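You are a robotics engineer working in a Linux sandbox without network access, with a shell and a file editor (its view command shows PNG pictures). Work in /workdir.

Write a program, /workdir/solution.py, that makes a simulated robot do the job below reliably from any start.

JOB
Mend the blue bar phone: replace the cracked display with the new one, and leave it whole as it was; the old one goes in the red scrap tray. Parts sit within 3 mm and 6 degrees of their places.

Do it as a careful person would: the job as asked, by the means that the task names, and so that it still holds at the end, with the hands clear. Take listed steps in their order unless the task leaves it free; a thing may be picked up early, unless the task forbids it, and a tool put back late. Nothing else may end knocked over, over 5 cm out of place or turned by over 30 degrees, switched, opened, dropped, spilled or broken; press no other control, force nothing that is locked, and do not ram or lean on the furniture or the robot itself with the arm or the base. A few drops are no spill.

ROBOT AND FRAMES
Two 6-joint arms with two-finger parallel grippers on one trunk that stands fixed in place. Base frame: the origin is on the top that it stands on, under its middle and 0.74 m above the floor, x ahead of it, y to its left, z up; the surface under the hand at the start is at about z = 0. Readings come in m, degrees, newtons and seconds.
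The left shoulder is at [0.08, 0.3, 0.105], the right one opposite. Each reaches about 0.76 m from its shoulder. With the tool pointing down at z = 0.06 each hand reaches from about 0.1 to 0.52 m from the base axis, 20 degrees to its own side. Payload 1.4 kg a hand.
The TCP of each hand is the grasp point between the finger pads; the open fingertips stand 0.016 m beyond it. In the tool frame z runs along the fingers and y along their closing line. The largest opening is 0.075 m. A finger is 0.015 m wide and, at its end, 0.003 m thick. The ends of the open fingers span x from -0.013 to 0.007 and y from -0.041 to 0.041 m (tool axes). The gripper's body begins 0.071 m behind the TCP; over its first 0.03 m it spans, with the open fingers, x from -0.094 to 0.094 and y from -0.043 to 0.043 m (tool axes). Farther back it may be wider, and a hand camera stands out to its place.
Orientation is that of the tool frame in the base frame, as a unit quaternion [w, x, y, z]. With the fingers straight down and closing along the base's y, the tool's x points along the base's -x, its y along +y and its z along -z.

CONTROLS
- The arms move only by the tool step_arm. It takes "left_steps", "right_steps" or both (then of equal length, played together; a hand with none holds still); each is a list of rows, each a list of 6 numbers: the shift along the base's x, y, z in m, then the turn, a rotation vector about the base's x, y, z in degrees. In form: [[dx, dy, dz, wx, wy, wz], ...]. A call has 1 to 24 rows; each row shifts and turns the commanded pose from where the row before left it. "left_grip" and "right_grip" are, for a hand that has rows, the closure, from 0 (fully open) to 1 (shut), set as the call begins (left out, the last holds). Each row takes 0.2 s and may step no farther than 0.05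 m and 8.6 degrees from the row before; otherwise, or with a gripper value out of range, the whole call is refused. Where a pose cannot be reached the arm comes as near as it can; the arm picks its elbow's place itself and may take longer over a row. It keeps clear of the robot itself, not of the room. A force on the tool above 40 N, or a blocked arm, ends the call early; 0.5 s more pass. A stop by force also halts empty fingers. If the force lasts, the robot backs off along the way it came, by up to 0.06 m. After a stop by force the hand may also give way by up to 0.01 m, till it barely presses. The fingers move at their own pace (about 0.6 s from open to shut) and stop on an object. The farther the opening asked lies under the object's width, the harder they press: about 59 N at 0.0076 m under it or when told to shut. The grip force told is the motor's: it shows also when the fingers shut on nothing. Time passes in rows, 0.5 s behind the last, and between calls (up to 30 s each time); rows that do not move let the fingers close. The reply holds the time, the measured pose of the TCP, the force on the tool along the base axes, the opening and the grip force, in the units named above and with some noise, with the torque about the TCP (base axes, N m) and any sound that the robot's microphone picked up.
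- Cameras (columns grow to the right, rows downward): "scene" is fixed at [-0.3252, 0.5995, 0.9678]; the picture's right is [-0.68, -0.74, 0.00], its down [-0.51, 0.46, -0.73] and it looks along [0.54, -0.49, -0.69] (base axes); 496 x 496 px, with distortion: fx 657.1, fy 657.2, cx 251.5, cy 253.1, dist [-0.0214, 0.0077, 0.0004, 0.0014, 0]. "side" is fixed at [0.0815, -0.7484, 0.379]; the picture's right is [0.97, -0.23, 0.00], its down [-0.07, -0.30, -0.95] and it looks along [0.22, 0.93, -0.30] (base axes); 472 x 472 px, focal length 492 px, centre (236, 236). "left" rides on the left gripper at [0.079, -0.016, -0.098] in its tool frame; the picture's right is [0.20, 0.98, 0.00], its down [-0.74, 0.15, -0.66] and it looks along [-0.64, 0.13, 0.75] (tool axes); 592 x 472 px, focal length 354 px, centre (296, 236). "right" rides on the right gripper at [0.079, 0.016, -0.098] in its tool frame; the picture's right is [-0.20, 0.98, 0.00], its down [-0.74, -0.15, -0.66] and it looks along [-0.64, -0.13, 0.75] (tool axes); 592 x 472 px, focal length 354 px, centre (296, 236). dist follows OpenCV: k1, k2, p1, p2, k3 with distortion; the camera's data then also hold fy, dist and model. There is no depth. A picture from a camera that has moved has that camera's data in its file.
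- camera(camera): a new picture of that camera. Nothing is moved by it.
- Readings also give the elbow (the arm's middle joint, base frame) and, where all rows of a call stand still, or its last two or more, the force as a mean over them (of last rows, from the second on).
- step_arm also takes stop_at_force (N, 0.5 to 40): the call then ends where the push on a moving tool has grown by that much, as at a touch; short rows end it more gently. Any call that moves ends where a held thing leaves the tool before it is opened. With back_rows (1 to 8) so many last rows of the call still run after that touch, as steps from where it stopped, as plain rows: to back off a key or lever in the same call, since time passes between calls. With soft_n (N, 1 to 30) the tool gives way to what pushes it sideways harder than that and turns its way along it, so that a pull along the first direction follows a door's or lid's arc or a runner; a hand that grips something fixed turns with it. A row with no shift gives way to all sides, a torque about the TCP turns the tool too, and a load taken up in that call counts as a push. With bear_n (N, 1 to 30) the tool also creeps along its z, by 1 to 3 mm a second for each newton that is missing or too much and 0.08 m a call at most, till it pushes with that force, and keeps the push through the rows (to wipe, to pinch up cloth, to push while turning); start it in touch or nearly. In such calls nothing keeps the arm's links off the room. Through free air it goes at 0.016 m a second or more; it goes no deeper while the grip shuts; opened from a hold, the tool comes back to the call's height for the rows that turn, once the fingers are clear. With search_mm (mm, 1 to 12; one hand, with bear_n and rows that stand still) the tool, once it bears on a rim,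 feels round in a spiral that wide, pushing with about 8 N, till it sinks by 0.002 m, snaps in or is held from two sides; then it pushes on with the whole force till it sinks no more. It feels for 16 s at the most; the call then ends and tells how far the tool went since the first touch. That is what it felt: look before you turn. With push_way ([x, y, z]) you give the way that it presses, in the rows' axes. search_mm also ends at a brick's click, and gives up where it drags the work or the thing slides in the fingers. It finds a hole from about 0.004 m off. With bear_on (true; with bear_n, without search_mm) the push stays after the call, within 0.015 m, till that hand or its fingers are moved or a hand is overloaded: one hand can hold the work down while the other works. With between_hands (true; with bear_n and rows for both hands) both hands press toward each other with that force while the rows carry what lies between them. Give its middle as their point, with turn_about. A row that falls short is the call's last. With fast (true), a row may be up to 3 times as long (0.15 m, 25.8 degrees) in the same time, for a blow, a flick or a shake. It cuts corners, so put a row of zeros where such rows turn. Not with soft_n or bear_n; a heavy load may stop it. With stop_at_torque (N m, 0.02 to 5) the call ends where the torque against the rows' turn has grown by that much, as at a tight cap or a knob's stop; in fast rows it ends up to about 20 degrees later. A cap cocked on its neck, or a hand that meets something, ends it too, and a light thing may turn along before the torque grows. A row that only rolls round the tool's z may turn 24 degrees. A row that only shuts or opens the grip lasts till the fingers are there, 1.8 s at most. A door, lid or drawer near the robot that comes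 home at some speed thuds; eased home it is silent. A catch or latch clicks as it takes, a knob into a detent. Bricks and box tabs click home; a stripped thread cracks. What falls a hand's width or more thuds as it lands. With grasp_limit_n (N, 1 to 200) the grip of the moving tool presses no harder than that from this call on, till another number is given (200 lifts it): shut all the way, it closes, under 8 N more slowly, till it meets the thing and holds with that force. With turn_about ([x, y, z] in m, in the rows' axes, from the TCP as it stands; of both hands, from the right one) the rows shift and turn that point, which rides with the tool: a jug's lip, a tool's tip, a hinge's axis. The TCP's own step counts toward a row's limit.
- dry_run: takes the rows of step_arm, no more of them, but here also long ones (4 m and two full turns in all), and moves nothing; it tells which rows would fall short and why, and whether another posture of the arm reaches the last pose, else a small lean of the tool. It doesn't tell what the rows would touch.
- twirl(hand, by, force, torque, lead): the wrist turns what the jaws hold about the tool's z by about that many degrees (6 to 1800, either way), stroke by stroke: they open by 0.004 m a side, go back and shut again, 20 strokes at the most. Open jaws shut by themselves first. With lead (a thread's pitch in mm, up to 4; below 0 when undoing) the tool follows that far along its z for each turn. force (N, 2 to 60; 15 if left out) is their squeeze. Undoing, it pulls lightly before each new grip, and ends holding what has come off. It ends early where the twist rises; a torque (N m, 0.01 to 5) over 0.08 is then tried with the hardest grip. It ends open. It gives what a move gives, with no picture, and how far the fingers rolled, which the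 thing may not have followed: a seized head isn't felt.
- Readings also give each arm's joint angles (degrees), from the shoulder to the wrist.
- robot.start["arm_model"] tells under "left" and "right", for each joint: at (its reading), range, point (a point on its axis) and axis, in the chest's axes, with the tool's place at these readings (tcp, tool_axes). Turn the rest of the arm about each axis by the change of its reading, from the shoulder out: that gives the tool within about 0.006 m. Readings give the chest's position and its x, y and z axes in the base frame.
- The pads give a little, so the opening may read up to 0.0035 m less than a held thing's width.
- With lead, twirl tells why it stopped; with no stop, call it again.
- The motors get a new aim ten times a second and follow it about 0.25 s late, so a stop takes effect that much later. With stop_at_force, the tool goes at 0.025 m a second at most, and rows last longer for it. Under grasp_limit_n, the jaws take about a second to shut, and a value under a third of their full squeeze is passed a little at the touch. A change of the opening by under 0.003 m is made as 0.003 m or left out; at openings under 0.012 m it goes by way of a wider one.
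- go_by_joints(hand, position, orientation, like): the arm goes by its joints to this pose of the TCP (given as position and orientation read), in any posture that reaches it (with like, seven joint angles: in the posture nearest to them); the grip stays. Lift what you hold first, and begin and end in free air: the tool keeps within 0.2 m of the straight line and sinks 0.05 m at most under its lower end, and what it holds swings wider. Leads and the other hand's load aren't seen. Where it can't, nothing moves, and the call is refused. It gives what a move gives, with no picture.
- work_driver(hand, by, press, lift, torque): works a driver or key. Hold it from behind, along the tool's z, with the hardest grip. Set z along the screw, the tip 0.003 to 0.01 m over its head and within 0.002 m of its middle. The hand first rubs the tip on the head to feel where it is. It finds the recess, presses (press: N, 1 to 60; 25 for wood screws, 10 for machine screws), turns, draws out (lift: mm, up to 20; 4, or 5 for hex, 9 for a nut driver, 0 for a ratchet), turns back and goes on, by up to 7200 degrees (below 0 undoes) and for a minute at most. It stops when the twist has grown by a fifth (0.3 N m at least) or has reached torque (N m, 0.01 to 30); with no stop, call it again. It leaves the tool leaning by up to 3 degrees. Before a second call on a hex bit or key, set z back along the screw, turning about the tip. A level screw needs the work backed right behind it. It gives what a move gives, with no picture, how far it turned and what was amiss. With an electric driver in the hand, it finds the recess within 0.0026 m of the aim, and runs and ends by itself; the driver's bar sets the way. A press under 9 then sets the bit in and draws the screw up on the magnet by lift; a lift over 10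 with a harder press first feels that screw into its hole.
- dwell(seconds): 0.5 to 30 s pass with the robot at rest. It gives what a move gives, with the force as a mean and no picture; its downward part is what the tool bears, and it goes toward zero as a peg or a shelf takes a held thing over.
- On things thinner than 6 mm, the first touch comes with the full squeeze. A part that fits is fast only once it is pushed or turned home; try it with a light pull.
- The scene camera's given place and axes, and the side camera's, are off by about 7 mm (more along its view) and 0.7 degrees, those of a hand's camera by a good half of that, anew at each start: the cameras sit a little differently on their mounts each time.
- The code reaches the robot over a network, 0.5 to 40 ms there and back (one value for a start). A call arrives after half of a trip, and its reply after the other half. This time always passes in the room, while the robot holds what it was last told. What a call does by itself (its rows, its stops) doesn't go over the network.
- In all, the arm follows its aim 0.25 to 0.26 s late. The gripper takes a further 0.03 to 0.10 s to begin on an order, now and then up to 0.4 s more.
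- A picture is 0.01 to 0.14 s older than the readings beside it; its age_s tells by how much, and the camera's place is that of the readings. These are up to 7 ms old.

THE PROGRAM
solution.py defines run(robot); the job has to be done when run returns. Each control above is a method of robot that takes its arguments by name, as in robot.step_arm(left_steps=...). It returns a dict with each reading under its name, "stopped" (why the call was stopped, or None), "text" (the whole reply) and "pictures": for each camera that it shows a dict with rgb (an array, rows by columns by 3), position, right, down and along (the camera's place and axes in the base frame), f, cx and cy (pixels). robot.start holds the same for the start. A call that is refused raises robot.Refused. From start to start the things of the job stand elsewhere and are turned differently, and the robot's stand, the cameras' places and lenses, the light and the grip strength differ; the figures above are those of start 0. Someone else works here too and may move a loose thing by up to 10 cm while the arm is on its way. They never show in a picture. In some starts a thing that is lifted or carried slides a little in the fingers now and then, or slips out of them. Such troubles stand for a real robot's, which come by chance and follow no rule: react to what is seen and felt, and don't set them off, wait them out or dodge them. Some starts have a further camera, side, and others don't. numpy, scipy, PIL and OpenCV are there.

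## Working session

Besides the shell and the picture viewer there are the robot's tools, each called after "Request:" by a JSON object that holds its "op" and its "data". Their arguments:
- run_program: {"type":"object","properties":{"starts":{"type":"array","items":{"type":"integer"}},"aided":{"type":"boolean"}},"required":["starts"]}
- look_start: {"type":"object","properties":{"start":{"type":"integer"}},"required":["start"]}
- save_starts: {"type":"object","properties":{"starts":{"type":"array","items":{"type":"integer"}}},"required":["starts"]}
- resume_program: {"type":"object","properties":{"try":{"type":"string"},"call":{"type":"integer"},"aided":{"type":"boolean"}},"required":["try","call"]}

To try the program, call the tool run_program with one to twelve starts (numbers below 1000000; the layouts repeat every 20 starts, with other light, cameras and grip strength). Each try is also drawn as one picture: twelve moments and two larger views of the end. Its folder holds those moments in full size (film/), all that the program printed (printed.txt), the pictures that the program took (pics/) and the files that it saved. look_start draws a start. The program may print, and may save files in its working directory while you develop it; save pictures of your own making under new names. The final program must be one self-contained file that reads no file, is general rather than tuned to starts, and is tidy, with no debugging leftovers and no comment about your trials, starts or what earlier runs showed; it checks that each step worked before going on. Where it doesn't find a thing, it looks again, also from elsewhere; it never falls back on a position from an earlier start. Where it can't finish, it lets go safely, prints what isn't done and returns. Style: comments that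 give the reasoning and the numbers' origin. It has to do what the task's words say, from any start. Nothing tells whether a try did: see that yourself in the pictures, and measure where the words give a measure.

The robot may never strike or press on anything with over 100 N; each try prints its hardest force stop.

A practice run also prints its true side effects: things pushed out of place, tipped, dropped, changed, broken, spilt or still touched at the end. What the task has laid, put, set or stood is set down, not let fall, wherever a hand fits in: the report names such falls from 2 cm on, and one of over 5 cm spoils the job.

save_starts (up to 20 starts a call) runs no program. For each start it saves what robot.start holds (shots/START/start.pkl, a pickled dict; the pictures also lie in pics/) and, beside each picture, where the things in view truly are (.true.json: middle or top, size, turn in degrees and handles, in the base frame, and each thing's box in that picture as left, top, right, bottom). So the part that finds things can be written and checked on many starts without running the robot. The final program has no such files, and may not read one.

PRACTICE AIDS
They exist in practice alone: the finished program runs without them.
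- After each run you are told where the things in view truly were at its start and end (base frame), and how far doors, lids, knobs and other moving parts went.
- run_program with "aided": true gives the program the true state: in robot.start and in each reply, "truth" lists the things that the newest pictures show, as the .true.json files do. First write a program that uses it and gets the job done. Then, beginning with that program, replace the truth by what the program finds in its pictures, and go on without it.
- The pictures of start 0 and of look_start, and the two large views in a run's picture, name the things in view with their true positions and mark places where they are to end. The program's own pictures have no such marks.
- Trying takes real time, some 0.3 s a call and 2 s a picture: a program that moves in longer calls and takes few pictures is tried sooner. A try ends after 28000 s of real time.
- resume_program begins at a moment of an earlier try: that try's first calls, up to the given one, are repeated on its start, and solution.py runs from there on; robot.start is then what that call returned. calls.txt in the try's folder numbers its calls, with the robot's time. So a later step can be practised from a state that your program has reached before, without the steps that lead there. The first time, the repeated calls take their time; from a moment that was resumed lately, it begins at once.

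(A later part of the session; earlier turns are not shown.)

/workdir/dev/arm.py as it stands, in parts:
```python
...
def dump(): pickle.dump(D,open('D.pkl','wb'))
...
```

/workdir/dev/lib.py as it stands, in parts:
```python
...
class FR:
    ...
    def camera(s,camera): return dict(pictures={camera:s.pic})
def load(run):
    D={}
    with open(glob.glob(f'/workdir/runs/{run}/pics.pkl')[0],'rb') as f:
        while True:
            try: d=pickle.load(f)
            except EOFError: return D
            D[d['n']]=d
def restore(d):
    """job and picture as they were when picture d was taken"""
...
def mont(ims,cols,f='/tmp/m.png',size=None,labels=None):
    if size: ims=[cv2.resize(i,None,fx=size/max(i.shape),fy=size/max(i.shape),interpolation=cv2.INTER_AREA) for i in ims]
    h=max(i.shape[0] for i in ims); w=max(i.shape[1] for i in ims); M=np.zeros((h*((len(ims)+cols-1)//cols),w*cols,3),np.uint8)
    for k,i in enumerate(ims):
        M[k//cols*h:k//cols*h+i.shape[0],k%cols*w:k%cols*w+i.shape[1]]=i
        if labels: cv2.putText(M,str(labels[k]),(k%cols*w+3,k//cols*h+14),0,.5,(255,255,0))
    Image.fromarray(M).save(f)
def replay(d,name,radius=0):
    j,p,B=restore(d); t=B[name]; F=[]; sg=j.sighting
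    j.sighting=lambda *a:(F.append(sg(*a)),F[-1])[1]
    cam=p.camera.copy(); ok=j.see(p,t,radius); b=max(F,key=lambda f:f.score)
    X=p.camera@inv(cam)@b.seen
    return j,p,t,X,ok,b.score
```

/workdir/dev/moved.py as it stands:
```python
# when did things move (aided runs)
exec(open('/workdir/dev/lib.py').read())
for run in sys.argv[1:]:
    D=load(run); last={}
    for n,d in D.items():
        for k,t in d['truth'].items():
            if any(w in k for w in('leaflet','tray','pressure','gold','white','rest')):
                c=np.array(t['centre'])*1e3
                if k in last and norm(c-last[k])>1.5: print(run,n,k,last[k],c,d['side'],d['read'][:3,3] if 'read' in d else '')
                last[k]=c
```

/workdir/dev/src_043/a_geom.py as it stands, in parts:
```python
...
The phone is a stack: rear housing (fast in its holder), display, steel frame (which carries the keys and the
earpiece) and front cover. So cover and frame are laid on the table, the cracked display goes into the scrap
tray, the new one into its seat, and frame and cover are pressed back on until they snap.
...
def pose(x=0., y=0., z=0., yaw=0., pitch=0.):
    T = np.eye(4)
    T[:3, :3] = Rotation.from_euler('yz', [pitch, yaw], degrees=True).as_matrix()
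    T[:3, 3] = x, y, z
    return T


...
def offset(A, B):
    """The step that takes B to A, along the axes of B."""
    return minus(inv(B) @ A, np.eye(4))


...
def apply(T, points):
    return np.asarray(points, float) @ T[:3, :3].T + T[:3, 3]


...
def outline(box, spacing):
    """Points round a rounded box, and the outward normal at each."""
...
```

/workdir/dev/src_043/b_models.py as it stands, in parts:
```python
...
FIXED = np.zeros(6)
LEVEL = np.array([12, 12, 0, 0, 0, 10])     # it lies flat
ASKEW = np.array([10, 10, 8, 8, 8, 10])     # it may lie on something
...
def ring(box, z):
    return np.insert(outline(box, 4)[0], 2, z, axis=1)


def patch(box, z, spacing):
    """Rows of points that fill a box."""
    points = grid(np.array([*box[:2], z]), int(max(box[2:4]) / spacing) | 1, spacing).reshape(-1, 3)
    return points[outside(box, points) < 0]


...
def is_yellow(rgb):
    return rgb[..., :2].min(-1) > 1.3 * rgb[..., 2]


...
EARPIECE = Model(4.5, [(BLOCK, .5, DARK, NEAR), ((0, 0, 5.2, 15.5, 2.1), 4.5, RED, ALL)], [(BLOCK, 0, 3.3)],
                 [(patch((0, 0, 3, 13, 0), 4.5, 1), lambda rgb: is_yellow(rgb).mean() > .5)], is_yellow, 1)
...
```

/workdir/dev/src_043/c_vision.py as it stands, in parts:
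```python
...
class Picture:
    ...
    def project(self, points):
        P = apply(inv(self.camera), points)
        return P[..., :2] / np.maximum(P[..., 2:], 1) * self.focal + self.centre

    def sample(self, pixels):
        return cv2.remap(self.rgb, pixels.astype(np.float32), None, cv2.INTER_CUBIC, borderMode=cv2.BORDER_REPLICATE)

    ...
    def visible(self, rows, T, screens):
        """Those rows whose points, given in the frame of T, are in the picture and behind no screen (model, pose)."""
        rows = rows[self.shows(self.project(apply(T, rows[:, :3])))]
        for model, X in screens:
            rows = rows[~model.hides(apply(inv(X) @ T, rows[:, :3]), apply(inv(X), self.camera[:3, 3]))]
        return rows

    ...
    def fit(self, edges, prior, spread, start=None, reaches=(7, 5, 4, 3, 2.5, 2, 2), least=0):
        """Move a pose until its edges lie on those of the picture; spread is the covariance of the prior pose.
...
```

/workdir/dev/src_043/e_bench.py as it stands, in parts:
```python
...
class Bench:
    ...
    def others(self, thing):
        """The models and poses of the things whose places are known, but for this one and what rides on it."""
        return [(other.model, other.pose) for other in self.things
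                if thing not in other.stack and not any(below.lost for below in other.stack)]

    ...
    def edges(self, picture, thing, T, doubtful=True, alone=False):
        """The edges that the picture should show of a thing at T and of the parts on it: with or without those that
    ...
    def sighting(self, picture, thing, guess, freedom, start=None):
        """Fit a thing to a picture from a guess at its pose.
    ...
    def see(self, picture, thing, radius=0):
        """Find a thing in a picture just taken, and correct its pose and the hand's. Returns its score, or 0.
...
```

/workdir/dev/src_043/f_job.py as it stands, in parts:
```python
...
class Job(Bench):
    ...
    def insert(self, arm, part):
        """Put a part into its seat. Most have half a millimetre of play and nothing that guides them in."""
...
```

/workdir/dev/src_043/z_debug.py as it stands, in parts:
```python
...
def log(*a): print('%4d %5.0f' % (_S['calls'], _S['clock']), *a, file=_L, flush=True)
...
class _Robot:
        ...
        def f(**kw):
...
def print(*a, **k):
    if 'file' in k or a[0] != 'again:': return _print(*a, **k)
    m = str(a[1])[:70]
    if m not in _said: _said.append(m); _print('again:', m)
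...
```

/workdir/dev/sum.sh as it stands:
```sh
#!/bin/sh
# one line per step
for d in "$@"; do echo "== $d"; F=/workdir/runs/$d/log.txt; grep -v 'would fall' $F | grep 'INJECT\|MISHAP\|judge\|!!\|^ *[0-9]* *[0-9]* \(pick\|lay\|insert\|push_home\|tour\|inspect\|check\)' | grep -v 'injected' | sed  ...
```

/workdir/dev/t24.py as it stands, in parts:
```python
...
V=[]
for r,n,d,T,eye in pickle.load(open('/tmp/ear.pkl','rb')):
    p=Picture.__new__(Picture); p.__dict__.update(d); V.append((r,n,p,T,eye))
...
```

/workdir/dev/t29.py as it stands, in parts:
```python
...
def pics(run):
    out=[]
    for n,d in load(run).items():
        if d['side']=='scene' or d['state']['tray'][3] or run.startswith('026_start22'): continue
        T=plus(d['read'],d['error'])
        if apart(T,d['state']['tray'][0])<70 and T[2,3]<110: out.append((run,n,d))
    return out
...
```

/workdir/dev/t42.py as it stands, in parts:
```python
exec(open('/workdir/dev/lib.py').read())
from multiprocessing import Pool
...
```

View /tmp/m.png

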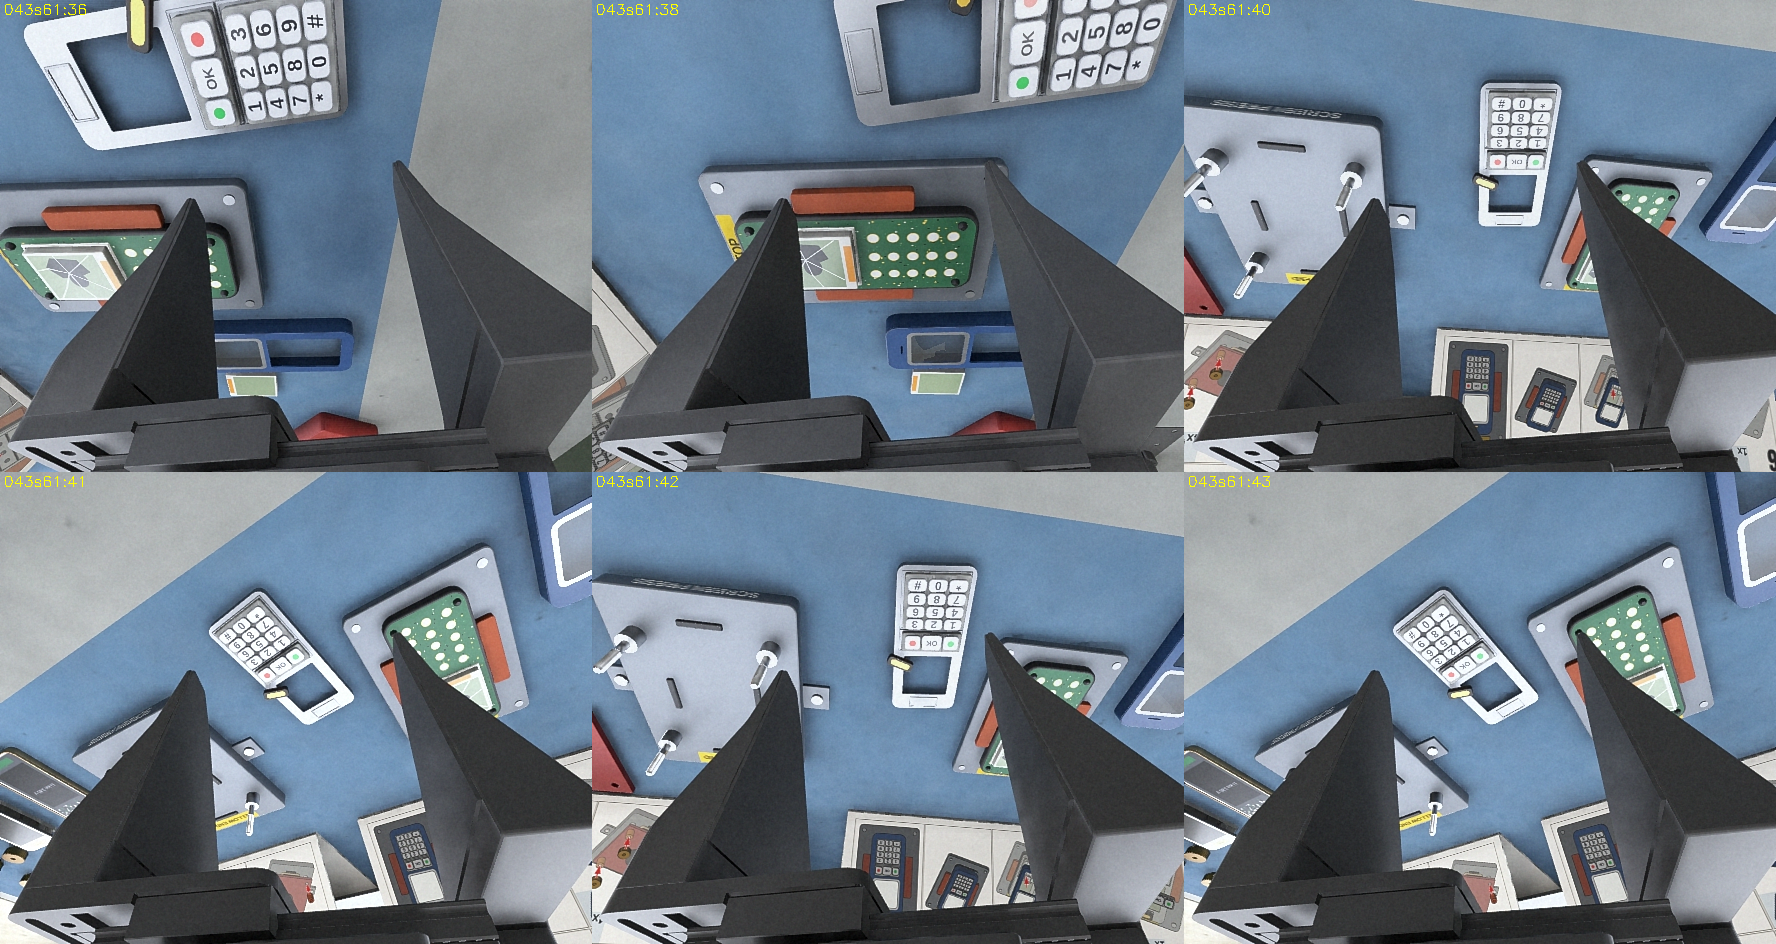

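```bash
cd /workdir/dev; cat t42.py; cat > t44.py <<'E'
exec(open('/workdir/dev/lib.py').read())
D=load('043_start61')
for n in (36,40,41,42,43):
    j,p,B=restore(D[n]); f=B['frame']; j.see(p,f)
    T=f.pose@pose(52.1-39.3,-21.5,6.4,156)
    e=j.edges(p,B['earpiece'],T); X,sc=p.fit(e,T,np.diag([2,2,1,1,1,5])**2)
    c=p.sample(p.project(apply(X,EARPIECE.patches[0][0]))[None])[0]
    d=p.sample(p.project(apply(X,ring((0,0,7,18,2),3.3)))[None])[0]
    print(n,len(e),round(sc,2),offset(X,T),np.median(c,0),is_yellow(c).mean(),np.median(d,0), len(EARPIECE.points))
E
python t44.py
```

```text
exec(open('/workdir/dev/lib.py').read())
from multiprocessing import Pool
def col(j,p,t,T,pts):
    P=p.visible(pts,T,j.others(t)); 
    return p.sample(p.project(apply(T,P))[None])[0] if len(P)>=20 else None
GL=patch((2.3,0,30,30,0),5.3,2); KE=ring((0,0,114,47,4),6.35)
def one(run):
    R=[]
    try: D=load(run)
    except Exception: return R
    ns=[n for n,d in D.items() if d['side']!='scene' and not d['state']['phone'][3] and n>16]
    for n in ns[::max(1,len(ns)//22)]:
        j,p,B=restore(D[n])
        if j.held in (None,j.new) and j.frame.base is j.table and j.frame.freedom is LEVEL and j.see(p,j.phone):
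            if j.old.base is not j.phone and j.new.base is not j.phone and j.old.freedom is not ASKEW and j.new.freedom is not ASKEW and (j.held is None):
                s=j.sighting(p,j.new,j.new.target,ASKEW); c=col(j,p,j.new,j.new.target,GL)
                if c is not None: R.append(('seat',run,n,s.score,*np.median(c,0)))
            c=col(j,p,j.frame,j.frame.target@pose(z=-6.3),KE)
            if c is not None and j.held is None: R.append(('board',run,n,0,*[np.mean(c[:,1]>k*c[:,[0,2]].max(1)) for k in (1.05,1.1,1.2)]))
        for t,nm in((j.new,'new'),(j.old,'old')):
            if t.freedom in (LEVEL,) if False else (t.freedom is LEVEL or t.freedom is HELD) and not t.lost:
                j2,p2,B2=restore(D[n]); t=B2[t.name]
                s=j2.sighting(p2,t,t.pose,t.freedom)
                if s.score>.85:
                    c=col(j2,p2,t,s.seen,GL)
                    if c is not None: R.append((nm,run,n,s.score,*np.median(c,0)))
        if j.frame.freedom is LEVEL or j.frame.freedom is HELD:
            j2,p2,B2=restore(D[n]); t=j2.frame; s=j2.sighting(p2,t,t.pose,t.freedom)
            if s.score>.85:
                c=col(j2,p2,t,s.seen,KE)
                if c is not None: R.append(('frame',run,n,0,*[np.mean(c[:,1]>k*c[:,[0,2]].max(1)) for k in (1.05,1.1,1.2)]))
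    return R
runs=[f.split('/')[3] for f in sorted(glob.glob('/workdir/runs/0[234]*/pics.pkl')) if f.split('/')[3][:3] in('023','024','025','039','040','041')]
with Pool(2) as P: R=sum(P.map(one,runs,1),[])
pickle.dump(R,open('/tmp/col.pkl','wb')); np.set_printoptions(precision=2)
for k in('seat','new','old','board','frame'):
    A=np.array([r[3:] for r in R if r[0]==k]); q=[0,2,10,50,90,98,100]; print(k,len(A),len({r[1] for r in R if r[0]==k}))
    if k in('board','frame'): print(np.percentile(A[:,1:],q,axis=0).T)
    else: print(' score',np.percentile(A[:,0],q),'\n G/mean(R,B)',np.percentile(2*A[:,2]/(A[:,1]+A[:,3]),q),'\n G/B',np.percentile(A[:,2]/A[:,3],q))
36 28 1.0 [ 0.3 -0.4  0.3 -0.   0.2 -1.7] [238.4 240.8 159.2] 1.0 [95.5 95.9 95.4] 88
40 56 0.88 [ 0.2 -0.1  0.1 -0.   0.1  0.4] [236.4 240.6 190.4] 0.0 [85.8 91.6 99. ] 88
41 57 0.79 [ 0.3 -0.9  0.1  0.   0.  -1.2] [251.4 253.2 198.9] 0.0 [ 91.9  98.7 108.4] 88
42 56 0.88 [ 0.1 -0.2  0.1 -0.   0.1  0.7] [242.4 245.3 193.9] 0.0 [ 89.1  95.6 101.4] 88
43 57 0.91 [ 0.4 -0.4  0.1 -0.   0.1 -1.2] [249.2 251.6 197. ] 0.0 [105.3 110.1 113.8] 88
```

```bash
cd /workdir/dev; cat > t45.py <<'E'
exec(open('/workdir/dev/lib.py').read())
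from multiprocessing import Pool
PAD=patch((0,0,3,13,0),4.5,1); RING=np.insert(outline((0,0,7,17.8,2.5),1)[0],2,3.3,axis=1)
def one(run):
    R=[]
    try: D=load(run)
    except Exception: return R
    ns=[n for n,d in D.items() if d['side']!='scene' and not d['state']['phone'][3] and n>16]
    for n in ns[::max(1,len(ns)//30)]:
        j,p,B=restore(D[n]); t=B['earpiece']
        if t.base is j.frame and t.freedom is FIXED and j.cover.base is j.table and not j.frame.lost and j.frame.freedom is not ASKEW and j.see(p,j.frame.anchor):
            s=j.sighting(p,t,t.pose,LEVEL)
            e=j.edges(p,t,t.pose); X,sc=p.fit(e,t.pose,np.diag([1,1,1,1,1,2])**2,least=30)
            if sc>.75:
                P=p.visible(PAD,X,j.others(t)); Q=p.visible(RING,X,j.others(t)+[(EARPIECE,X)])
                if len(P)>20 and len(Q)>20:
                    c=p.sample(p.project(apply(X,P))[None])[0]; d=p.sample(p.project(apply(X,Q))[None])[0]
                    R.append((run,n,norm(X[:3,3]-p.camera[:3,3]),sc,*np.median(c,0),*np.median(d,0),np.percentile(d.mean(1),80)))
    return R
runs=[f.split('/')[3] for f in sorted(glob.glob('/workdir/runs/0[234]*/pics.pkl')) if f.split('/')[3][:3] in('023','024','025','039','040','041','042','043')]
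with Pool(2) as P: R=sum(P.map(one,runs,1),[])
pickle.dump(R,open('/tmp/ear.pkl','wb')); np.set_printoptions(precision=2)
A=np.array([r[2:] for r in R]); q=[0,2,10,50,90,98,100]; print(len(A),len({r[0] for r in R}))
for nm,x in dict(dist=A[:,0],score=A[:,1],ratio=A[:,2:4].min(1)/A[:,4],rg=A[:,2]/A[:,3],bright=A[:,2:5].mean(1),ring=A[:,5:8].mean(1)/A[:,2:5].mean(1),ring80=A[:,8]/A[:,2:5].mean(1),ringy=A[:,5:7].min(1)/A[:,7]).items(): print(nm,np.percentile(x,q))
E
time python t45.py
```

```text
331 33
dist [148.35 165.06 172.37 187.3  263.6  369.01 422.29]
score [0.75 0.77 0.82 0.98 1.   1.   1.  ]
ratio [1.26 1.4  1.65 1.88 2.16 2.34 2.79]
rg [0.99 1.   1.03 1.11 1.21 1.24 1.29]
bright [ 49.4  110.39 137.64 181.28 211.33 219.81 232.87]
ring [0.22 0.29 0.36 0.41 0.46 0.53 0.68]
ring80 [0.27 0.39 0.5  0.71 0.86 0.93 0.96]
ringy [0.8  0.9  0.94 1.03 1.12 1.21 1.36]
real	1m26.305s
user	2m50.122s
sys	0m0.774s
```

```bash
cd /workdir/dev; cat > t46.py <<'E'
exec(open('/workdir/dev/lib.py').read())
import re
from multiprocessing import Pool
PAD=patch((0,0,3,13,0),4.5,1); RING=np.insert(outline((0,0,7,17.8,2.5),1)[0],2,3.3,axis=1);OUT=np.insert(outline((0,0,12,24,4),1.5)[0],2,2,axis=1)
def feat(j,p,t,X):
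    g=lambda P:p.sample(p.project(apply(X,P))[None])[0]
    c,d,o=g(PAD),g(RING),g(OUT); y=lambda a,k:np.mean(a[:,:2].min(1)>k*a[:,2])
    return np.median(c[:,:2].min(1)/c[:,2]),y(c,1.2),np.median(d.mean(1))/np.median(c.mean(1)),np.percentile(c.mean(1),15)/np.percentile(c.mean(1),85),y(d,1.2),y(o,1.2),y(o,1.4)
def false(n):
    j,p,t,X,ok,sc=replay(D[n],'earpiece',140)
    return (n,sc,*feat(j,p,t,X)) if ok else None
def true(a):
    D=load(a[0]); R=[]
    for n in a[1][::2]:
        j,p,B=restore(D[n]); t=B['earpiece']; j.see(p,j.frame.anchor)
        X,sc=p.fit(j.edges(p,t,t.pose),t.pose,np.diag([1,1,1,1,1,2])**2,least=30); R.append((n,sc,*feat(j,p,t,X)))
    return R
D=load('043_start61'); ns=sorted({int(m) for m in re.findall(r'#(\d+) see earpiec ok',open('/workdir/runs/043_start61/log.txt').read()) if int(m)>43})[:40]
R=pickle.load(open('/tmp/ear.pkl','rb')); G={}
for r in R: G.setdefault(r[0],[]).append(r[1])
np.set_printoptions(precision=2)
with Pool(2) as P:
    F=np.array([f for f in P.map(false,ns) if f]); T=np.array(sum(P.map(true,list(G.items())),[]))
print('n score ratio padyel ring/pad even ringyel outyel1.2 outyel1.4'); print(F); print(np.percentile(T,[0,2,10,50,90,98,100],axis=0))
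E
time python t46.py
```

```text
n score ratio padyel ring/pad even ringyel outyel1.2 outyel1.4
[[ 44.     0.75   1.34   1.     0.87   0.98   1.     0.43   0.  ]
 [ 45.     0.68   1.06   0.44   1.03   0.46   0.11   0.09   0.  ]
 [ 47.     0.69   1.38   1.     0.82   0.99   1.     0.45   0.05]
 [ 52.     0.69   1.31   0.9    0.89   0.82   0.15   0.     0.  ]
 [ 68.     0.69   1.31   0.87   1.5    0.77   0.48   0.43   0.  ]
 [ 70.     0.86   2.05   1.     1.     0.93   1.     0.91   0.68]
 [ 71.     0.91   2.28   1.     1.     0.95   1.     0.98   0.68]
 [ 72.     0.78   2.16   0.67   0.75   0.9    0.54   0.57   0.52]
 [ 73.     0.69   3.16   0.67   0.65   0.79   0.43   0.39   0.39]
 [ 75.     0.77   2.18   1.     0.98   0.89   1.     0.7    0.66]
 [ 76.     0.69   2.76   1.     0.95   0.94   0.61   0.57   0.55]
 [ 77.     0.69   3.6    1.     0.85   0.93   0.61   0.57   0.55]
 [ 78.     0.68   4.03   1.     0.82   0.92   0.61   0.55   0.52]
 [ 79.     0.77   4.32   1.     0.72   0.91   0.59   0.57   0.52]
 [ 80.     0.82   5.59   1.     0.76   0.75   0.63   0.52   0.43]
 [ 81.     0.69   4.65   1.     0.89   0.93   0.63   0.48   0.45]
 [ 82.     0.68   3.01   1.     1.01   0.97   1.     0.45   0.45]
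 [ 84.     0.8    2.17   1.     1.     0.94   1.     0.66   0.52]
 [ 85.     0.78   2.06   0.67   0.7    0.86   0.54   0.45   0.45]
 [ 86.     0.72   2.37   0.67   0.61   0.81   0.54   0.45   0.39]
 [ 87.     0.77   2.35   0.67   0.65   0.87   0.54   0.45   0.45]
 [ 88.     0.72   2.42   0.67   0.67   0.87   0.54   0.45   0.45]
 [ 89.     0.72   2.37   0.67   0.64   0.84   0.54   0.45   0.45]
 [ 90.     0.72   2.32   0.67   0.65   0.86   0.54   0.45   0.45]
 [ 92.     0.79   2.19   1.     0.98   0.94   1.     0.98   0.7 ]
 [ 93.     0.79   2.1    1.     0.94   0.93   1.     0.89   0.68]
 [ 95.     0.91   2.27   1.     1.     0.92   1.     0.68   0.68]
 [ 96.     0.76   2.9    1.     1.02   0.96   1.     0.66   0.64]
 [ 97.     0.67   3.41   1.     1.01   0.95   1.     0.64   0.64]
 [ 98.     0.71   4.27   1.     1.01   0.95   1.     0.66   0.66]
 [100.     0.9    2.28   1.     1.     0.94   1.     0.7    0.66]
 [101.     0.7    3.64   1.     0.9    0.96   0.67   0.61   0.61]
 [103.     0.95   2.37   1.     1.01   0.94   1.     0.7    0.66]
 [104.     0.78   2.89   1.     1.02   0.96   1.     0.66   0.66]
 [105.     0.67   3.57   1.     0.99   0.96   1.     0.66   0.66]
 [106.     0.71   3.96   1.     0.98   0.95   1.     0.66   0.66]
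 [107.     0.71   4.74   1.     1.     0.95   1.     0.66   0.66]
 [109.     0.93   2.4    1.     1.01   0.94   1.     0.84   0.7 ]
 [111.     0.87   2.19   1.     0.96   0.92   0.91   0.57   0.52]
 [112.     0.75   2.08   0.67   0.71   0.92   0.46   0.41   0.39]]
[[ 23.     0.75   1.23   0.77   0.23   0.79   0.     0.     0.  ]
 [ 25.     0.76   1.36   1.     0.33   0.85   0.     0.     0.  ]
 [ 26.     0.83   1.64   1.     0.37   0.91   0.28   0.     0.  ]
 [ 51.     0.97   1.88   1.     0.41   0.96   0.35   0.     0.  ]
 [ 97.4    1.     2.16   1.     0.46   0.98   0.59   0.23   0.14]
 [148.68   1.     2.28   1.     0.52   0.99   0.67   0.25   0.22]
 [199.     1.     2.74   1.     0.65   0.99   0.8    0.34   0.23]]
real	0m37.814s
user	1m13.187s
sys	0m0.766s
```

```bash
cd /workdir/dev; ls ../shots | head -30; python - <<'E'
import json,glob,numpy as np
for s in range(20):
    T={}
    for f in glob.glob(f'/workdir/shots/{s}/pics/*.true.json'):
        d=json.load(open(f)); d=d if isinstance(d,list) else d.get('things',d)
        for t in d:
            if 'centre' in t: T[t['name']]=t
    if s==0: print(list(T))
    g=lambda k:np.round(np.array(T[k]['centre'][:2])*1e3).astype(int) if k in T else None
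    L=[k for k in T if 'leaflet' in k]
    print(s,'phone',g('rear housing'),'new',g('new display'),'tray',g('red scrap tray'),[(g(k).tolist(),round(T[k]['yaw'])) for k in L])
E
./sum.sh 043_start56 | cut -c1-150; python moved.py 043_start56 043_start58
```

```text
0
1
10
11
12
13
14
15
16
17
18
19
2
3
4
5
6
7
8
9
['new display', 'call key strip', 'number keypad', 'rear housing', 'steel inner frame', 'blue front cover', 'cracked display', 'gold phone body', 'red scrap tray', 'red pressure plate', 'screen press leaflet', 'bar phone leaflet', 'new white screen', 'screen rest']
0 phone [ 356 -130] new [388  10] tray [218  88] [([619, -545], -90), ([617, 25], -89)]
1 phone [356 -80] new [304  87] tray [235 214] [([619, -495], -90), ([619, -19], -91)]
2 phone [ 306 -130] new [ 460 -168] tray [221  41] [([561, 95], -92), ([569, -545], -90)]
3 phone [356 -80] new [ 350 -199] tray [231 332] [([581, 95], -89), ([619, -495], -90)]
4 phone [ 306 -130] new [200 -56] tray [266 245] [([442, 130], -93), ([569, -545], -90)]
5 phone [256 -80] new [81 61] tray [263 144] [([519, -495], -90), ([483, -25], -97)]
6 phone [206 -30] new [ 253 -119] tray [248 131] [([469, -445], -90), ([454, 7], -89)]
7 phone [256 120] new [257 337] tray [ 77 494] [([519, -295], -90), ([495, 365], -88)]
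8 phone [ 356 -130] new [119 -40] tray [294 152] [([565, -38], -98), ([619, -545], -90)]
9 phone [ 256 -130] new [339 -29] tray [244 258] [([519, -545], -90), ([520, 15], -90)]
10 phone [256 -80] new [232 112] tray [273 243] [([478, 158], -100), ([519, -495], -90)]
11 phone [ 356 -130] new [429  86] tray [317 128] [([588, 37], -88), ([619, -545], -90)]
12 phone [356 -80] new [127 -15] tray [271  56] [([566, 181], -93), ([619, -495], -90)]
13 phone [ 306 -130] new [303 -39] tray [163 239] [([526, -99], -94), ([569, -545], -90)]
14 phone [356 -80] new [392  96] tray [283 151] [([579, 85], -99), ([619, -495], -90)]
15 phone [356 -80] new [ 509 -154] tray [249  31] [([555, 161], -88), ([619, -495], -90)]
16 phone [206 -30] new [ 111 -118] tray [192 153] [([469, -445], -90), ([415, 32], -81)]
17 phone [356 220] new [209 382] tray [185 592] [([542, 478], -90), ([619, -195], -90)]
18 phone [ 206 -130] new [188  -2] tray [138 172] [([411, -84], -95), ([469, -545], -90)]
19 phone [256 -80] new [263 101] tray [276 221] [([474, 185], -92), ([519, -495], -90)]
== 043_start56
88 pick right frame (-8 0 18.3 y0 t0.0)
105 !! None ['heard: pop']
107 lay right frame table (217 -130 0.0 y-2 t0.0)
108 INJECT drop at row 15 of 21
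110 inspect frame (222 -110 0.0 y-2 t0.3) 140.0 3.0
127 pick right frame (22 -22 18.3 y0 t0.0)
147 lay right frame table (199 -172 0.0 y-2 t0.0)
162 check keypad
167 judge keypad frame [0.0 1.0 -1.0] tilt 0 z006
167 check strip
170 judge strip table [0.0 0.0 -1.0] tilt 0 z006
170 check earpiece
173 judge earpiece frame [-1.1 0.0 0.0] tilt 0 z006
174 push_home right strip (-0 0 18.5 y0 t0.0)
260 MISHAP the fingers missed the strip
261 push_home right strip (5 0 19.7 y0 t20.0)
313 check strip
317 judge strip table [-0.0 1.9 1.0] tilt 1 z006
318 push_home right strip (-0 0 19.0 y0 t0.0)
401 check strip
405 judge strip frame [0.0 -1.1 0.0] tilt 0 z006
405 check cracked display
408 judge cracked display phone [0.0 0.0 0.0] tilt 0 z016
410 pick left cracked display (0 0 19.0 y-90 t0.0)
429 lay left cracked display tray (196 168 4.0 y68 t0.0)
445 pick right new display (-0 0 19.0 y0 t0.0)
472 insert right new display
473 INJECT drop at row 14 of 21
475 inspect new display (217 -58 0.0 y17 t0.2) 140.0 3.0
492 pick right new display (-0 -0 19.0 y90 t0.0)
515 insert right new display
605 check strip
609 judge strip frame [0.0 -1.1 0.0] tilt 0 z006
609 check earpiece
612 judge earpiece frame [-0.1 -0.1 1.0] tilt 0 z006
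612 check new display
615 judge new display phone [0.0 0.0 0.0] tilt 0 z016
617 pick right frame (-8 0 18.3 y0 t0.0)
645 MISHAP the fingers cannot get round the frame
647 pick right frame (-8 0 18.3 y0 t0.0)
674 MISHAP the fingers cannot get round the frame
674 inspect frame (204 -176 0.0 y-3 t0.0) 140.0 3.0
681 pick right frame (-13 0 19.0 y0 t20.0)
703 insert right frame
724 !! None ['heard: snap']
729 judge frame phone [0.0 0.0 0.0] tilt 0 z016
731 pick left cover (-3 0 21.1 y0 t10.0)
754 insert left cover
755 INJECT drop at row 9 of 12
757 inspect cover (220 -27 0.0 y0 t0.4) 140.0 3.0
767 pick left cover (-0 0 20.5 y0 t0.0)
801 lay left cover table (217 353 0.0 y24 t0.0)
817 check keypad
823 judge keypad frame [1.0 0.0 0.0] tilt 0 z023
823 check strip
826 judge strip frame [0.0 1.0 0.0] tilt 0 z023
826 check earpiece
829 judge earpiece table [-0.1 2.0 0.0] tilt 3 z023
830 push_home right earpiece (-3 0 19.1 y0 t10.0)
858 check earpiece
863 judge earpiece frame [-0.1 0.0 1.0] tilt 0 z023
865 pick left cover (3 0 21.1 y0 t10.0)
895 insert left cover
921 !! None ['heard: snap']
926 judge cover phone [0.0 0.0 0.0] tilt 0 z016
043_start56 24 red scrap tray [192. 153.  10.] [192. 156.  10.] left [176.8  94.   70.6]
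043_start56 150 bar phone leaflet [415.  32. 133.] [419.  33. 133.] left [213.4 346.9  37.4]
043_start56 168 red pressure plate [ 301. -470.   17.] [ 284. -514.   17.] left [207.7 -29.2  70.6]
043_start56 168 bar phone leaflet [419.  33. 133.] [ 344. -274.  167.] left [207.7 -29.2  70.6]
043_start56 168 screen press leaflet [ 469. -445.  133.] [ 479. -680.  133.] left [207.7 -29.2  70.6]
043_start56 169 bar phone leaflet [ 344. -274.  167.] [ 352. -276.  163.] left [208.9 -30.9  56.9]
043_start56 169 screen press leaflet [ 479. -680.  133.] [ 482. -687.  133.] left [208.9 -30.9  56.9]
043_start56 170 bar phone leaflet [ 352. -276.  163.] [ 361. -276.  159.] left [206.8 -30.6  40.2]
043_start56 170 screen press leaflet [ 482. -687.  133.] [ 484. -692.  133.] left [206.8 -30.6  40.2]
043_start56 171 bar phone leaflet [ 361. -276.  159.] [ 364. -273.  157.] left [199.2  -3.4  82.6]
043_start58 32 bar phone leaflet [411. -84. 133.] [423. -83. 133.] right [ 240.7 -185.4   42.4]
043_start58 33 bar phone leaflet [423. -83. 133.] [427. -82. 133.] right [ 239.4 -179.6   30.8]
043_start58 99 bar phone leaflet [428. -83. 133.] [447. -86. 133.] right [ 203.4 -130.7   48.4]
```

```bash
cd /workdir/dev; grep -n '#31 \|#32 \|#33 \|#98 \|#99 ' /workdir/runs/043_start58/log.txt | cut -c1-150; L=/workdir/runs/043_start58/log.txt; a=$(grep -n '#31 ' $L | head -1 | cut -d: -f1); b=$(grep -n '#33 ' $L | head -1 | cut -d: -f1); sed -n "${a},${b}p" $L | grep -v 'nudge\|would' | cut -c1-150; a=$(grep -n '#98 ' $L | head -1 | cut -d: -f1); b=$(grep -n '#99 ' $L | head -1 | cut -d: -f1); sed -n "${a},${b}p" $L | grep -v 'nudge\|would' | cut -c1-150; python moved.py 023_start{4,16,18,6,2} 024_start{4,16,18,6,2} 025_start{4,16,18,6,2} 2>&1 | tail -30; ls ../runs | grep -E '_start(4|16|18|24|36|38|44|56|58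)$' | tr '\n' ' '
```

```text
125: 129   242    #31 see phone ok 0.97/0.00/1 (206 -128 0.0 y-1 t0.0) derr [0.2 -1.1 -1.6 0.8 -0.1 0.3] true(206 -130 8 y0 t0)
126: 129   242    #31 see frame ok 1.00/0.00/1 (220 -174 8.7 y2 t23.0) derr [-0.0 0.0 -0.0 0.0 0.0 0.0] true(221 -177 0 y3 t23)
127: 129   242    #31 see phone ok 0.97/0.00/1 (206 -128 0.0 y-1 t0.0) derr [0.0 -0.0 0.0 -0.0 -0.0 -0.0] true(206 -130 8 y0 t0)
128: 129   242    #31 see frame ok 1.00/0.00/1 (220 -174 8.7 y2 t23.0) derr [-0.0 0.0 -0.0 0.0 0.0 0.0] true(221 -177 0 y3 t23)
130: 132   246    #32 see phone ok 0.96/0.00/1 (206 -128 0.0 y-1 t0.0) derr [1.0 -1.0 -0.2 -0.1 0.1 -0.1] true(206 -130 8 y0 t0)
131: 132   246    #32 see frame ok 0.97/0.00/1 (220 -174 8.9 y2 t22.8) derr [0.0 0.0 -0.0 0.0 -0.0 -0.0] true(221 -177 0 y3 t23)
132: 132   246    #32 see phone ok 0.96/0.00/1 (206 -128 0.0 y-1 t0.0) derr [0.0 -0.0 0.0 -0.0 -0.0 -0.0] true(206 -130 8 y0 t0)
133: 132   246    #32 see frame ok 0.97/0.00/1 (220 -174 8.9 y2 t22.8) derr [-0.0 0.0 0.0 0.0 0.0 0.0] true(221 -177 0 y3 t23)
139: 138   250    #33 see phone ok 0.98/0.00/1 (206 -128 0.0 y-1 t0.0) derr [-0.0 0.6 -0.2 -0.1 -0.3 0.0] true(206 -130 8 y0 t0)
140: 138   250    #33 see frame ok 0.97/0.00/1 (220 -174 9.2 y2 t22.8) derr [-0.0 0.0 -0.0 0.0 0.0 0.0] true(221 -177 0 y3 t23)
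141: 138   250    #33 see phone ok 0.98/0.00/1 (206 -128 0.0 y-1 t0.0) derr [0.0 -0.0 -0.0 -0.0 -0.0 -0.0] true(206 -130 8 y0 t0)
142: 138   250    #33 see frame ok 0.97/0.00/1 (220 -174 9.2 y2 t22.8) derr [-0.0 0.0 -0.0 0.0 0.0 0.0] true(221 -177 0 y3 t23)
697: 544   851    #98 see frame ok 0.96/0.00/1 in hand [8.9 -0.2 -17.6 -2.2 -20.3 -0.4]
703: 548   859    #99 see phone ok 0.84/0.32/25 (206 -128 0.0 y-1 t0.0) derr [1.9 -2.1 -1.4 0.1 -0.3 -0.1] true(206 -130 8 y0 t0)
704: 548   859    #99 see frame ok 0.95/0.65/25 in hand [8.9 -0.2 -17.6 -2.3 -20.4 -0.4]
 129   242    #31 see phone ok 0.97/0.00/1 (206 -128 0.0 y-1 t0.0) derr [0.2 -1.1 -1.6 0.8 -0.1 0.3] true(206 -130 8 y0 t0)
 129   242    #31 see frame ok 1.00/0.00/1 (220 -174 8.7 y2 t23.0) derr [-0.0 0.0 -0.0 0.0 0.0 0.0] true(221 -177 0 y3 t23)
 129   242    #31 see phone ok 0.97/0.00/1 (206 -128 0.0 y-1 t0.0) derr [0.0 -0.0 0.0 -0.0 -0.0 -0.0] true(206 -130 8 y0 t0)
 129   242    #31 see frame ok 1.00/0.00/1 (220 -174 8.7 y2 t23.0) derr [-0.0 0.0 -0.0 0.0 0.0 0.0] true(221 -177 0 y3 t23)
 131   246    grip [61.4] -> 61.7 at (240 -187 41.7 y2 t24.7)
 132   246    #32 see phone ok 0.96/0.00/1 (206 -128 0.0 y-1 t0.0) derr [1.0 -1.0 -0.2 -0.1 0.1 -0.1] true(206 -130 8 y0 t0)
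 132   246    #32 see frame ok 0.97/0.00/1 (220 -174 8.9 y2 t22.8) derr [0.0 0.0 -0.0 0.0 -0.0 -0.0] true(221 -177 0 y3 t23)
 132   246    #32 see phone ok 0.96/0.00/1 (206 -128 0.0 y-1 t0.0) derr [0.0 -0.0 0.0 -0.0 -0.0 -0.0] true(206 -130 8 y0 t0)
 132   246    #32 see frame ok 0.97/0.00/1 (220 -174 8.9 y2 t22.8) derr [-0.0 0.0 0.0 0.0 0.0 0.0] true(221 -177 0 y3 t23)
 136   249    settle [1.2 0.5 1.4 -0.1 -0.4 -0.3]
 137   250    relax (240 -182 29.9 y1 t24.7)
 138   250    #33 see phone ok 0.98/0.00/1 (206 -128 0.0 y-1 t0.0) derr [-0.0 0.6 -0.2 -0.1 -0.3 0.0] true(206 -130 8 y0 t0)
 544   851    #98 see frame ok 0.96/0.00/1 in hand [8.9 -0.2 -17.6 -2.2 -20.3 -0.4]
 545   851    reaches True right (204 -129 35.9 y-1 t20.4)
 545   851    plan right grasp(-2 -1 19.6 y-0 t20.4) -> phone (206 -128 16.3 y-1 t0.0) spare 7
 545   851 insert  right frame
 545   851    skim [8 8 9 9 9 9 16 22 25 30 30 30 30 31 31 31 31 31]
 547   859    route strayed 1.8 [1.1 -1.3 -0.7 -0.3 -0.0 -0.2]
 548   859    #99 see phone ok 0.84/0.32/25 (206 -128 0.0 y-1 t0.0) derr [1.9 -2.1 -1.4 0.1 -0.3 -0.1] true(206 -130 8 y0 t0)
Traceback (most recent call last):
  File "/workdir/dev/moved.py", line 4, in <module>
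    D=load(run); last={}
  File "<string>", line 11, in load
IndexError: list index out of range
016_start16 016_start18 016_start4 018_start16 018_start4 026_start18 027_start18 036_start38 038_start38 039_start44 043_start56 043_start58 
```

```bash
cd /workdir/dev; cat > v47.py <<'E'
exec(open('/workdir/dev/lib.py').read())
ims=[]
for r in ('043_start56','043_start58','039_start44'):
    M=np.load(f'/workdir/runs/{r}/map.npy'); ims.append(cv2.resize(np.dstack([(M*400).clip(0,255).astype(np.uint8)[::-1,::-1]]*3),None,fx=1.65,fy=1.65))
for r in ('043_start56','043_start58','039_start44'):
    D=load(r); d=next(d for d in D.values() if d['side']=='scene'); ims.append(cv2.imdecode(d['pic']['rgb'],1))
mont(ims,3)
E
python v47.py
```

```text
(no output)
```

View /tmp/m.png

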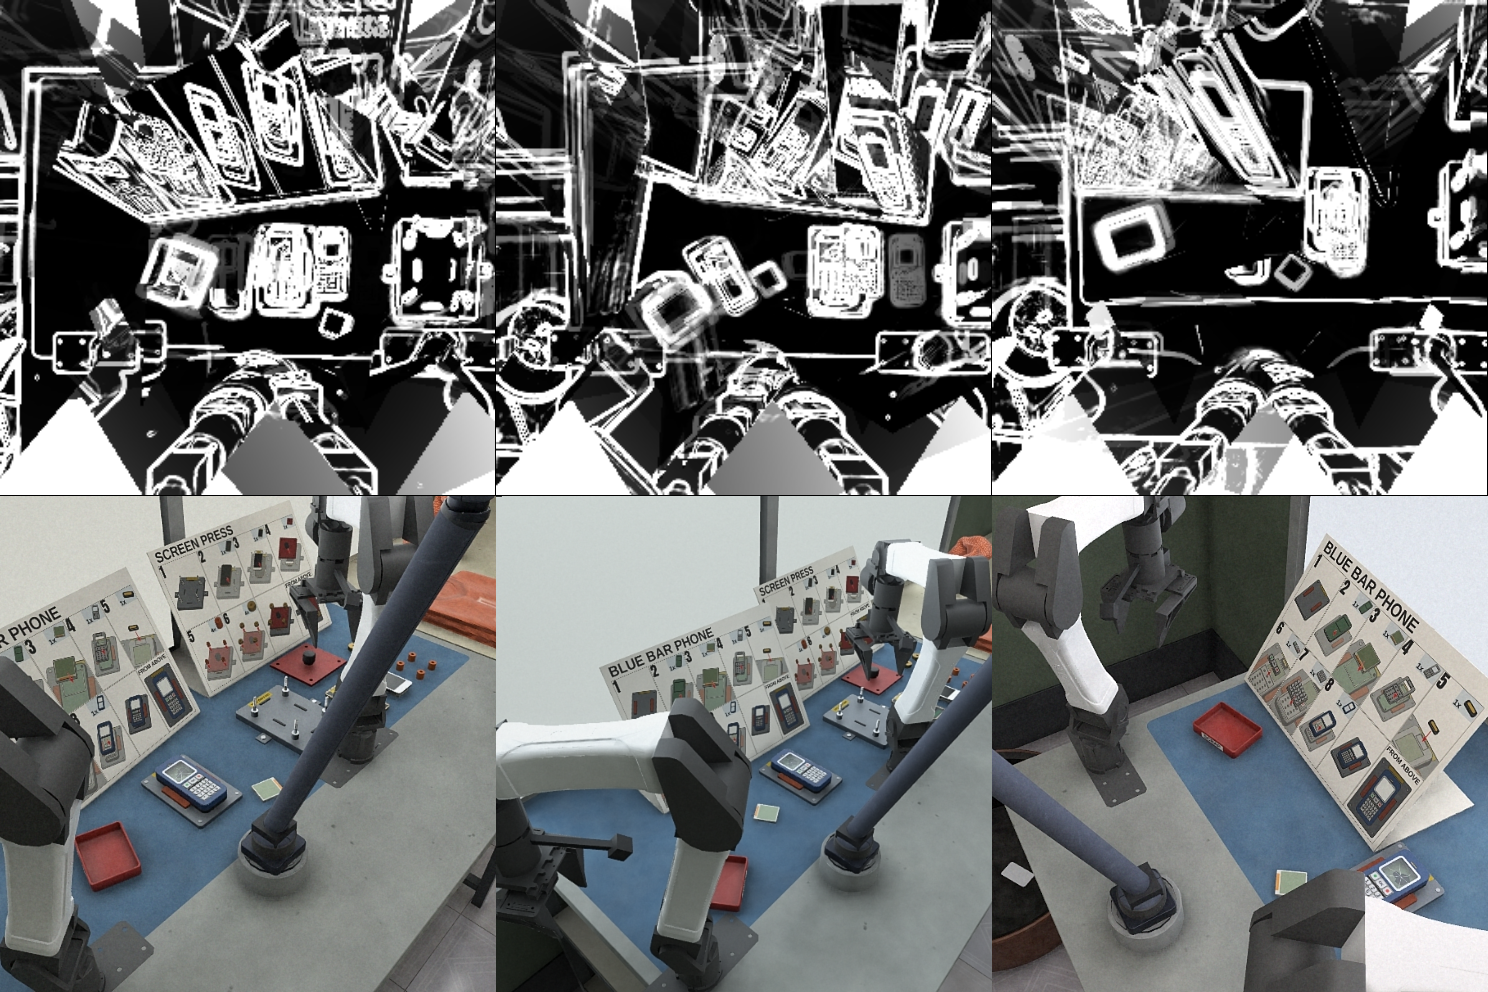

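```bash
cd /workdir/dev; ./sum.sh 043_start60 | cut -c1-130; python moved.py 043_start60
```

```text
== 043_start60
85 pick right frame (-8 0 18.3 y0 t0.0)
110 !! None ['heard: pop']
112 lay right frame table (340 -232 0.0 y-1 t0.0)
113 INJECT drop at row 11 of 21
115 inspect frame (340 -188 0.0 y0 t0.6) 140.0 3.0
122 pick right frame (-8 0 18.3 y0 t0.0)
167 lay right frame table (340 -256 0.0 y-1 t0.0)
180 check keypad
184 judge keypad frame [0.0 -1.0 0.0] tilt 0 z006
184 check strip
187 judge strip table [0.0 -1.0 0.0] tilt 0 z006
187 check earpiece
190 judge earpiece frame [-1.1 0.0 0.0] tilt 0 z006
191 push_home right strip (-0 0 18.5 y0 t0.0)
238 check strip
243 judge strip frame [-1.0 1.0 1.0] tilt 0 z006
243 check cracked display
246 judge cracked display phone [0.0 0.0 0.0] tilt 0 z016
249 pick right cracked display (-0 0 19.0 y0 t0.0)
273 lay right cracked display tray (227 98 4.0 y64 t0.0)
275 !! stopped in row 12 (right hand): the held thing left the tool; the commanded pose is now the measured one []
275 MISHAP the right arm: stopped in row 12 (right hand): the held thing left the tool; the commanded pose is now the measu
275 inspect cracked display (222 98 0.0 y64 t0.2) 140.0 3.0
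525 inspect cover (282 -32 0.0 y29 t0.0) 130.0 2.0
528 inspect new display (385 4 0.0 y136 t0.0) 130.0 2.0
531 inspect tray (227 98 0.0 y64 t0.0) 130.0 2.0
537 inspect cracked display (200 76 0.0 y62 t0.0) 140.0 3.0
553 inspect tray (227 98 0.0 y64 t0.0) 140.0 3.0
567 pick right new display (-0 0 19.0 y0 t0.0)
587 insert right new display
588 INJECT drop at row 10 of 24
590 inspect new display (213 5 0.0 y155 t2.1) 140.0 3.0
601 inspect new display (222 98 0.0 y64 t0.2) 140.0 3.0
612 pick right new display (0 0 19.0 y-90 t0.0)
642 MISHAP the fingers cannot get round the new display
644 pick right new display (6 0 19.6 y0 t10.0)
668 MISHAP the fingers cannot get round the new display
668 inspect cover (273 -39 0.0 y31 t0.0) 130.0 2.0
673 inspect tray (219 75 0.0 y64 t0.0) 130.0 2.0
682 inspect new display (234 5 5.0 y152 t12.8) 140.0 3.0
690 pick right new display (-0 0 19.0 y0 t0.0)
716 MISHAP the fingers cannot get round the new display
718 pick right new display (0 0 19.0 y-90 t0.0)
749 MISHAP the fingers missed the new display
749 inspect cover (283 -27 0.0 y29 t0.0) 130.0 2.0
753 inspect tray (219 75 0.0 y64 t0.0) 130.0 2.0
763 inspect new display (233 7 10.5 y151 t12.5) 140.0 3.0
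768 pick right new display (3 0 19.1 y0 t10.0)
794 MISHAP the fingers cannot get round the new display
796 pick right new display (-0 0 18.5 y0 t0.0)
818 MISHAP the fingers cannot get round the new display
818 inspect cover (286 -34 0.0 y30 t0.0) 130.0 2.0
823 inspect tray (219 75 0.0 y64 t0.0) 130.0 2.0
829 inspect new display (232 11 16.8 y148 t17.2) 140.0 3.0
841 pick right new display (-0 0 18.5 y0 t0.0)
849 MISHAP the new display has moved
852 pick right new display (-12 0 19.1 y0 t10.0)
874 MISHAP the fingers cannot get round the new display
874 inspect cover (284 -30 0.0 y30 t0.0) 130.0 2.0
879 inspect tray (219 75 0.0 y64 t0.0) 130.0 2.0
885 inspect new display (233 9 8.7 y147 t17.3) 140.0 3.0
897 pick right new display (0 0 18.5 y-90 t0.0)
929 MISHAP the fingers missed the new display
933 pick right new display (9 0 18.0 y0 t0.0)
961 MISHAP the fingers cannot get round the new display
961 inspect cover (285 -28 0.0 y30 t0.0) 130.0 2.0
967 inspect tray (219 75 0.0 y64 t0.0) 130.0 2.0
974 inspect new display (243 5 3.9 y147 t13.9) 140.0 3.0
988 pick right new display (-0 0 18.0 y0 t0.0)
1013 insert right new display
1131 MISHAP the new display does not go in
1146 lay right new display table (166 -94 0.0 y-1 t0.0)
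1162 pick right new display (-0 -0 18.0 y90 t0.0)
1186 insert right new display
1231 check new display
1235 judge new display phone [0.0 0.0 0.0] tilt 0 z016
1237 pick right frame (-8 0 18.3 y0 t0.0)
1275 insert right frame
1301 !! None ['heard: snap']
1306 judge frame phone [0.0 0.0 0.0] tilt 0 z016
1308 pick right cover (-0 0 20.5 y0 t0.0)
1346 insert right cover
1347 INJECT drop at row 9 of 22
1349 inspect cover (282 -89 0.0 y18 t1.0) 140.0 3.0
1364 pick right cover (-0 0 20.5 y0 t0.0)
1370 MISHAP the cover has moved
1372 pick right cover (-0 0 20.5 y0 t0.0)
1388 lay right cover table (190 -148 0.0 y26 t0.0)
1400 check keypad
1405 judge keypad frame [0.0 0.0 0.0] tilt 0 z023
1405 check strip
1408 judge strip frame [0.0 0.0 0.0] tilt 0 z023
1410 pick right cover (-0 0 20.5 y0 t0.0)
1427 insert right cover
1471 !! None ['heard: snap']
1476 judge cover phone [0.0 0.0 0.0] tilt 0 z016
043_start60 100 red scrap tray [220.  89.  10.] [223.  90.  10.] right [230.   19.4  46.2]
043_start60 116 red scrap tray [224.  89.  10.] [228.  89.  10.] right [223.7  18.5  44.9]
043_start60 118 red scrap tray [228.  89.  10.] [229.  86.  10.] right [223.7  15.7  45.9]
043_start60 122 red scrap tray [229.  86.  10.] [233.  86.  10.] right [225.6  16.9  44.1]
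043_start60 134 red scrap tray [234.  86.  10.] [236.  86.  10.] right [237.3  10.   42.8]
043_start60 150 red scrap tray [235.  86.  10.] [239.  88.  10.] right [231.3  16.7  46.2]
043_start60 151 red scrap tray [239.  88.  10.] [242.  87.  10.] right [234.3  16.1  46.8]
043_start60 152 red scrap tray [242.  87.  10.] [244.  88.  10.] right [232.6  12.4  38.7]
```

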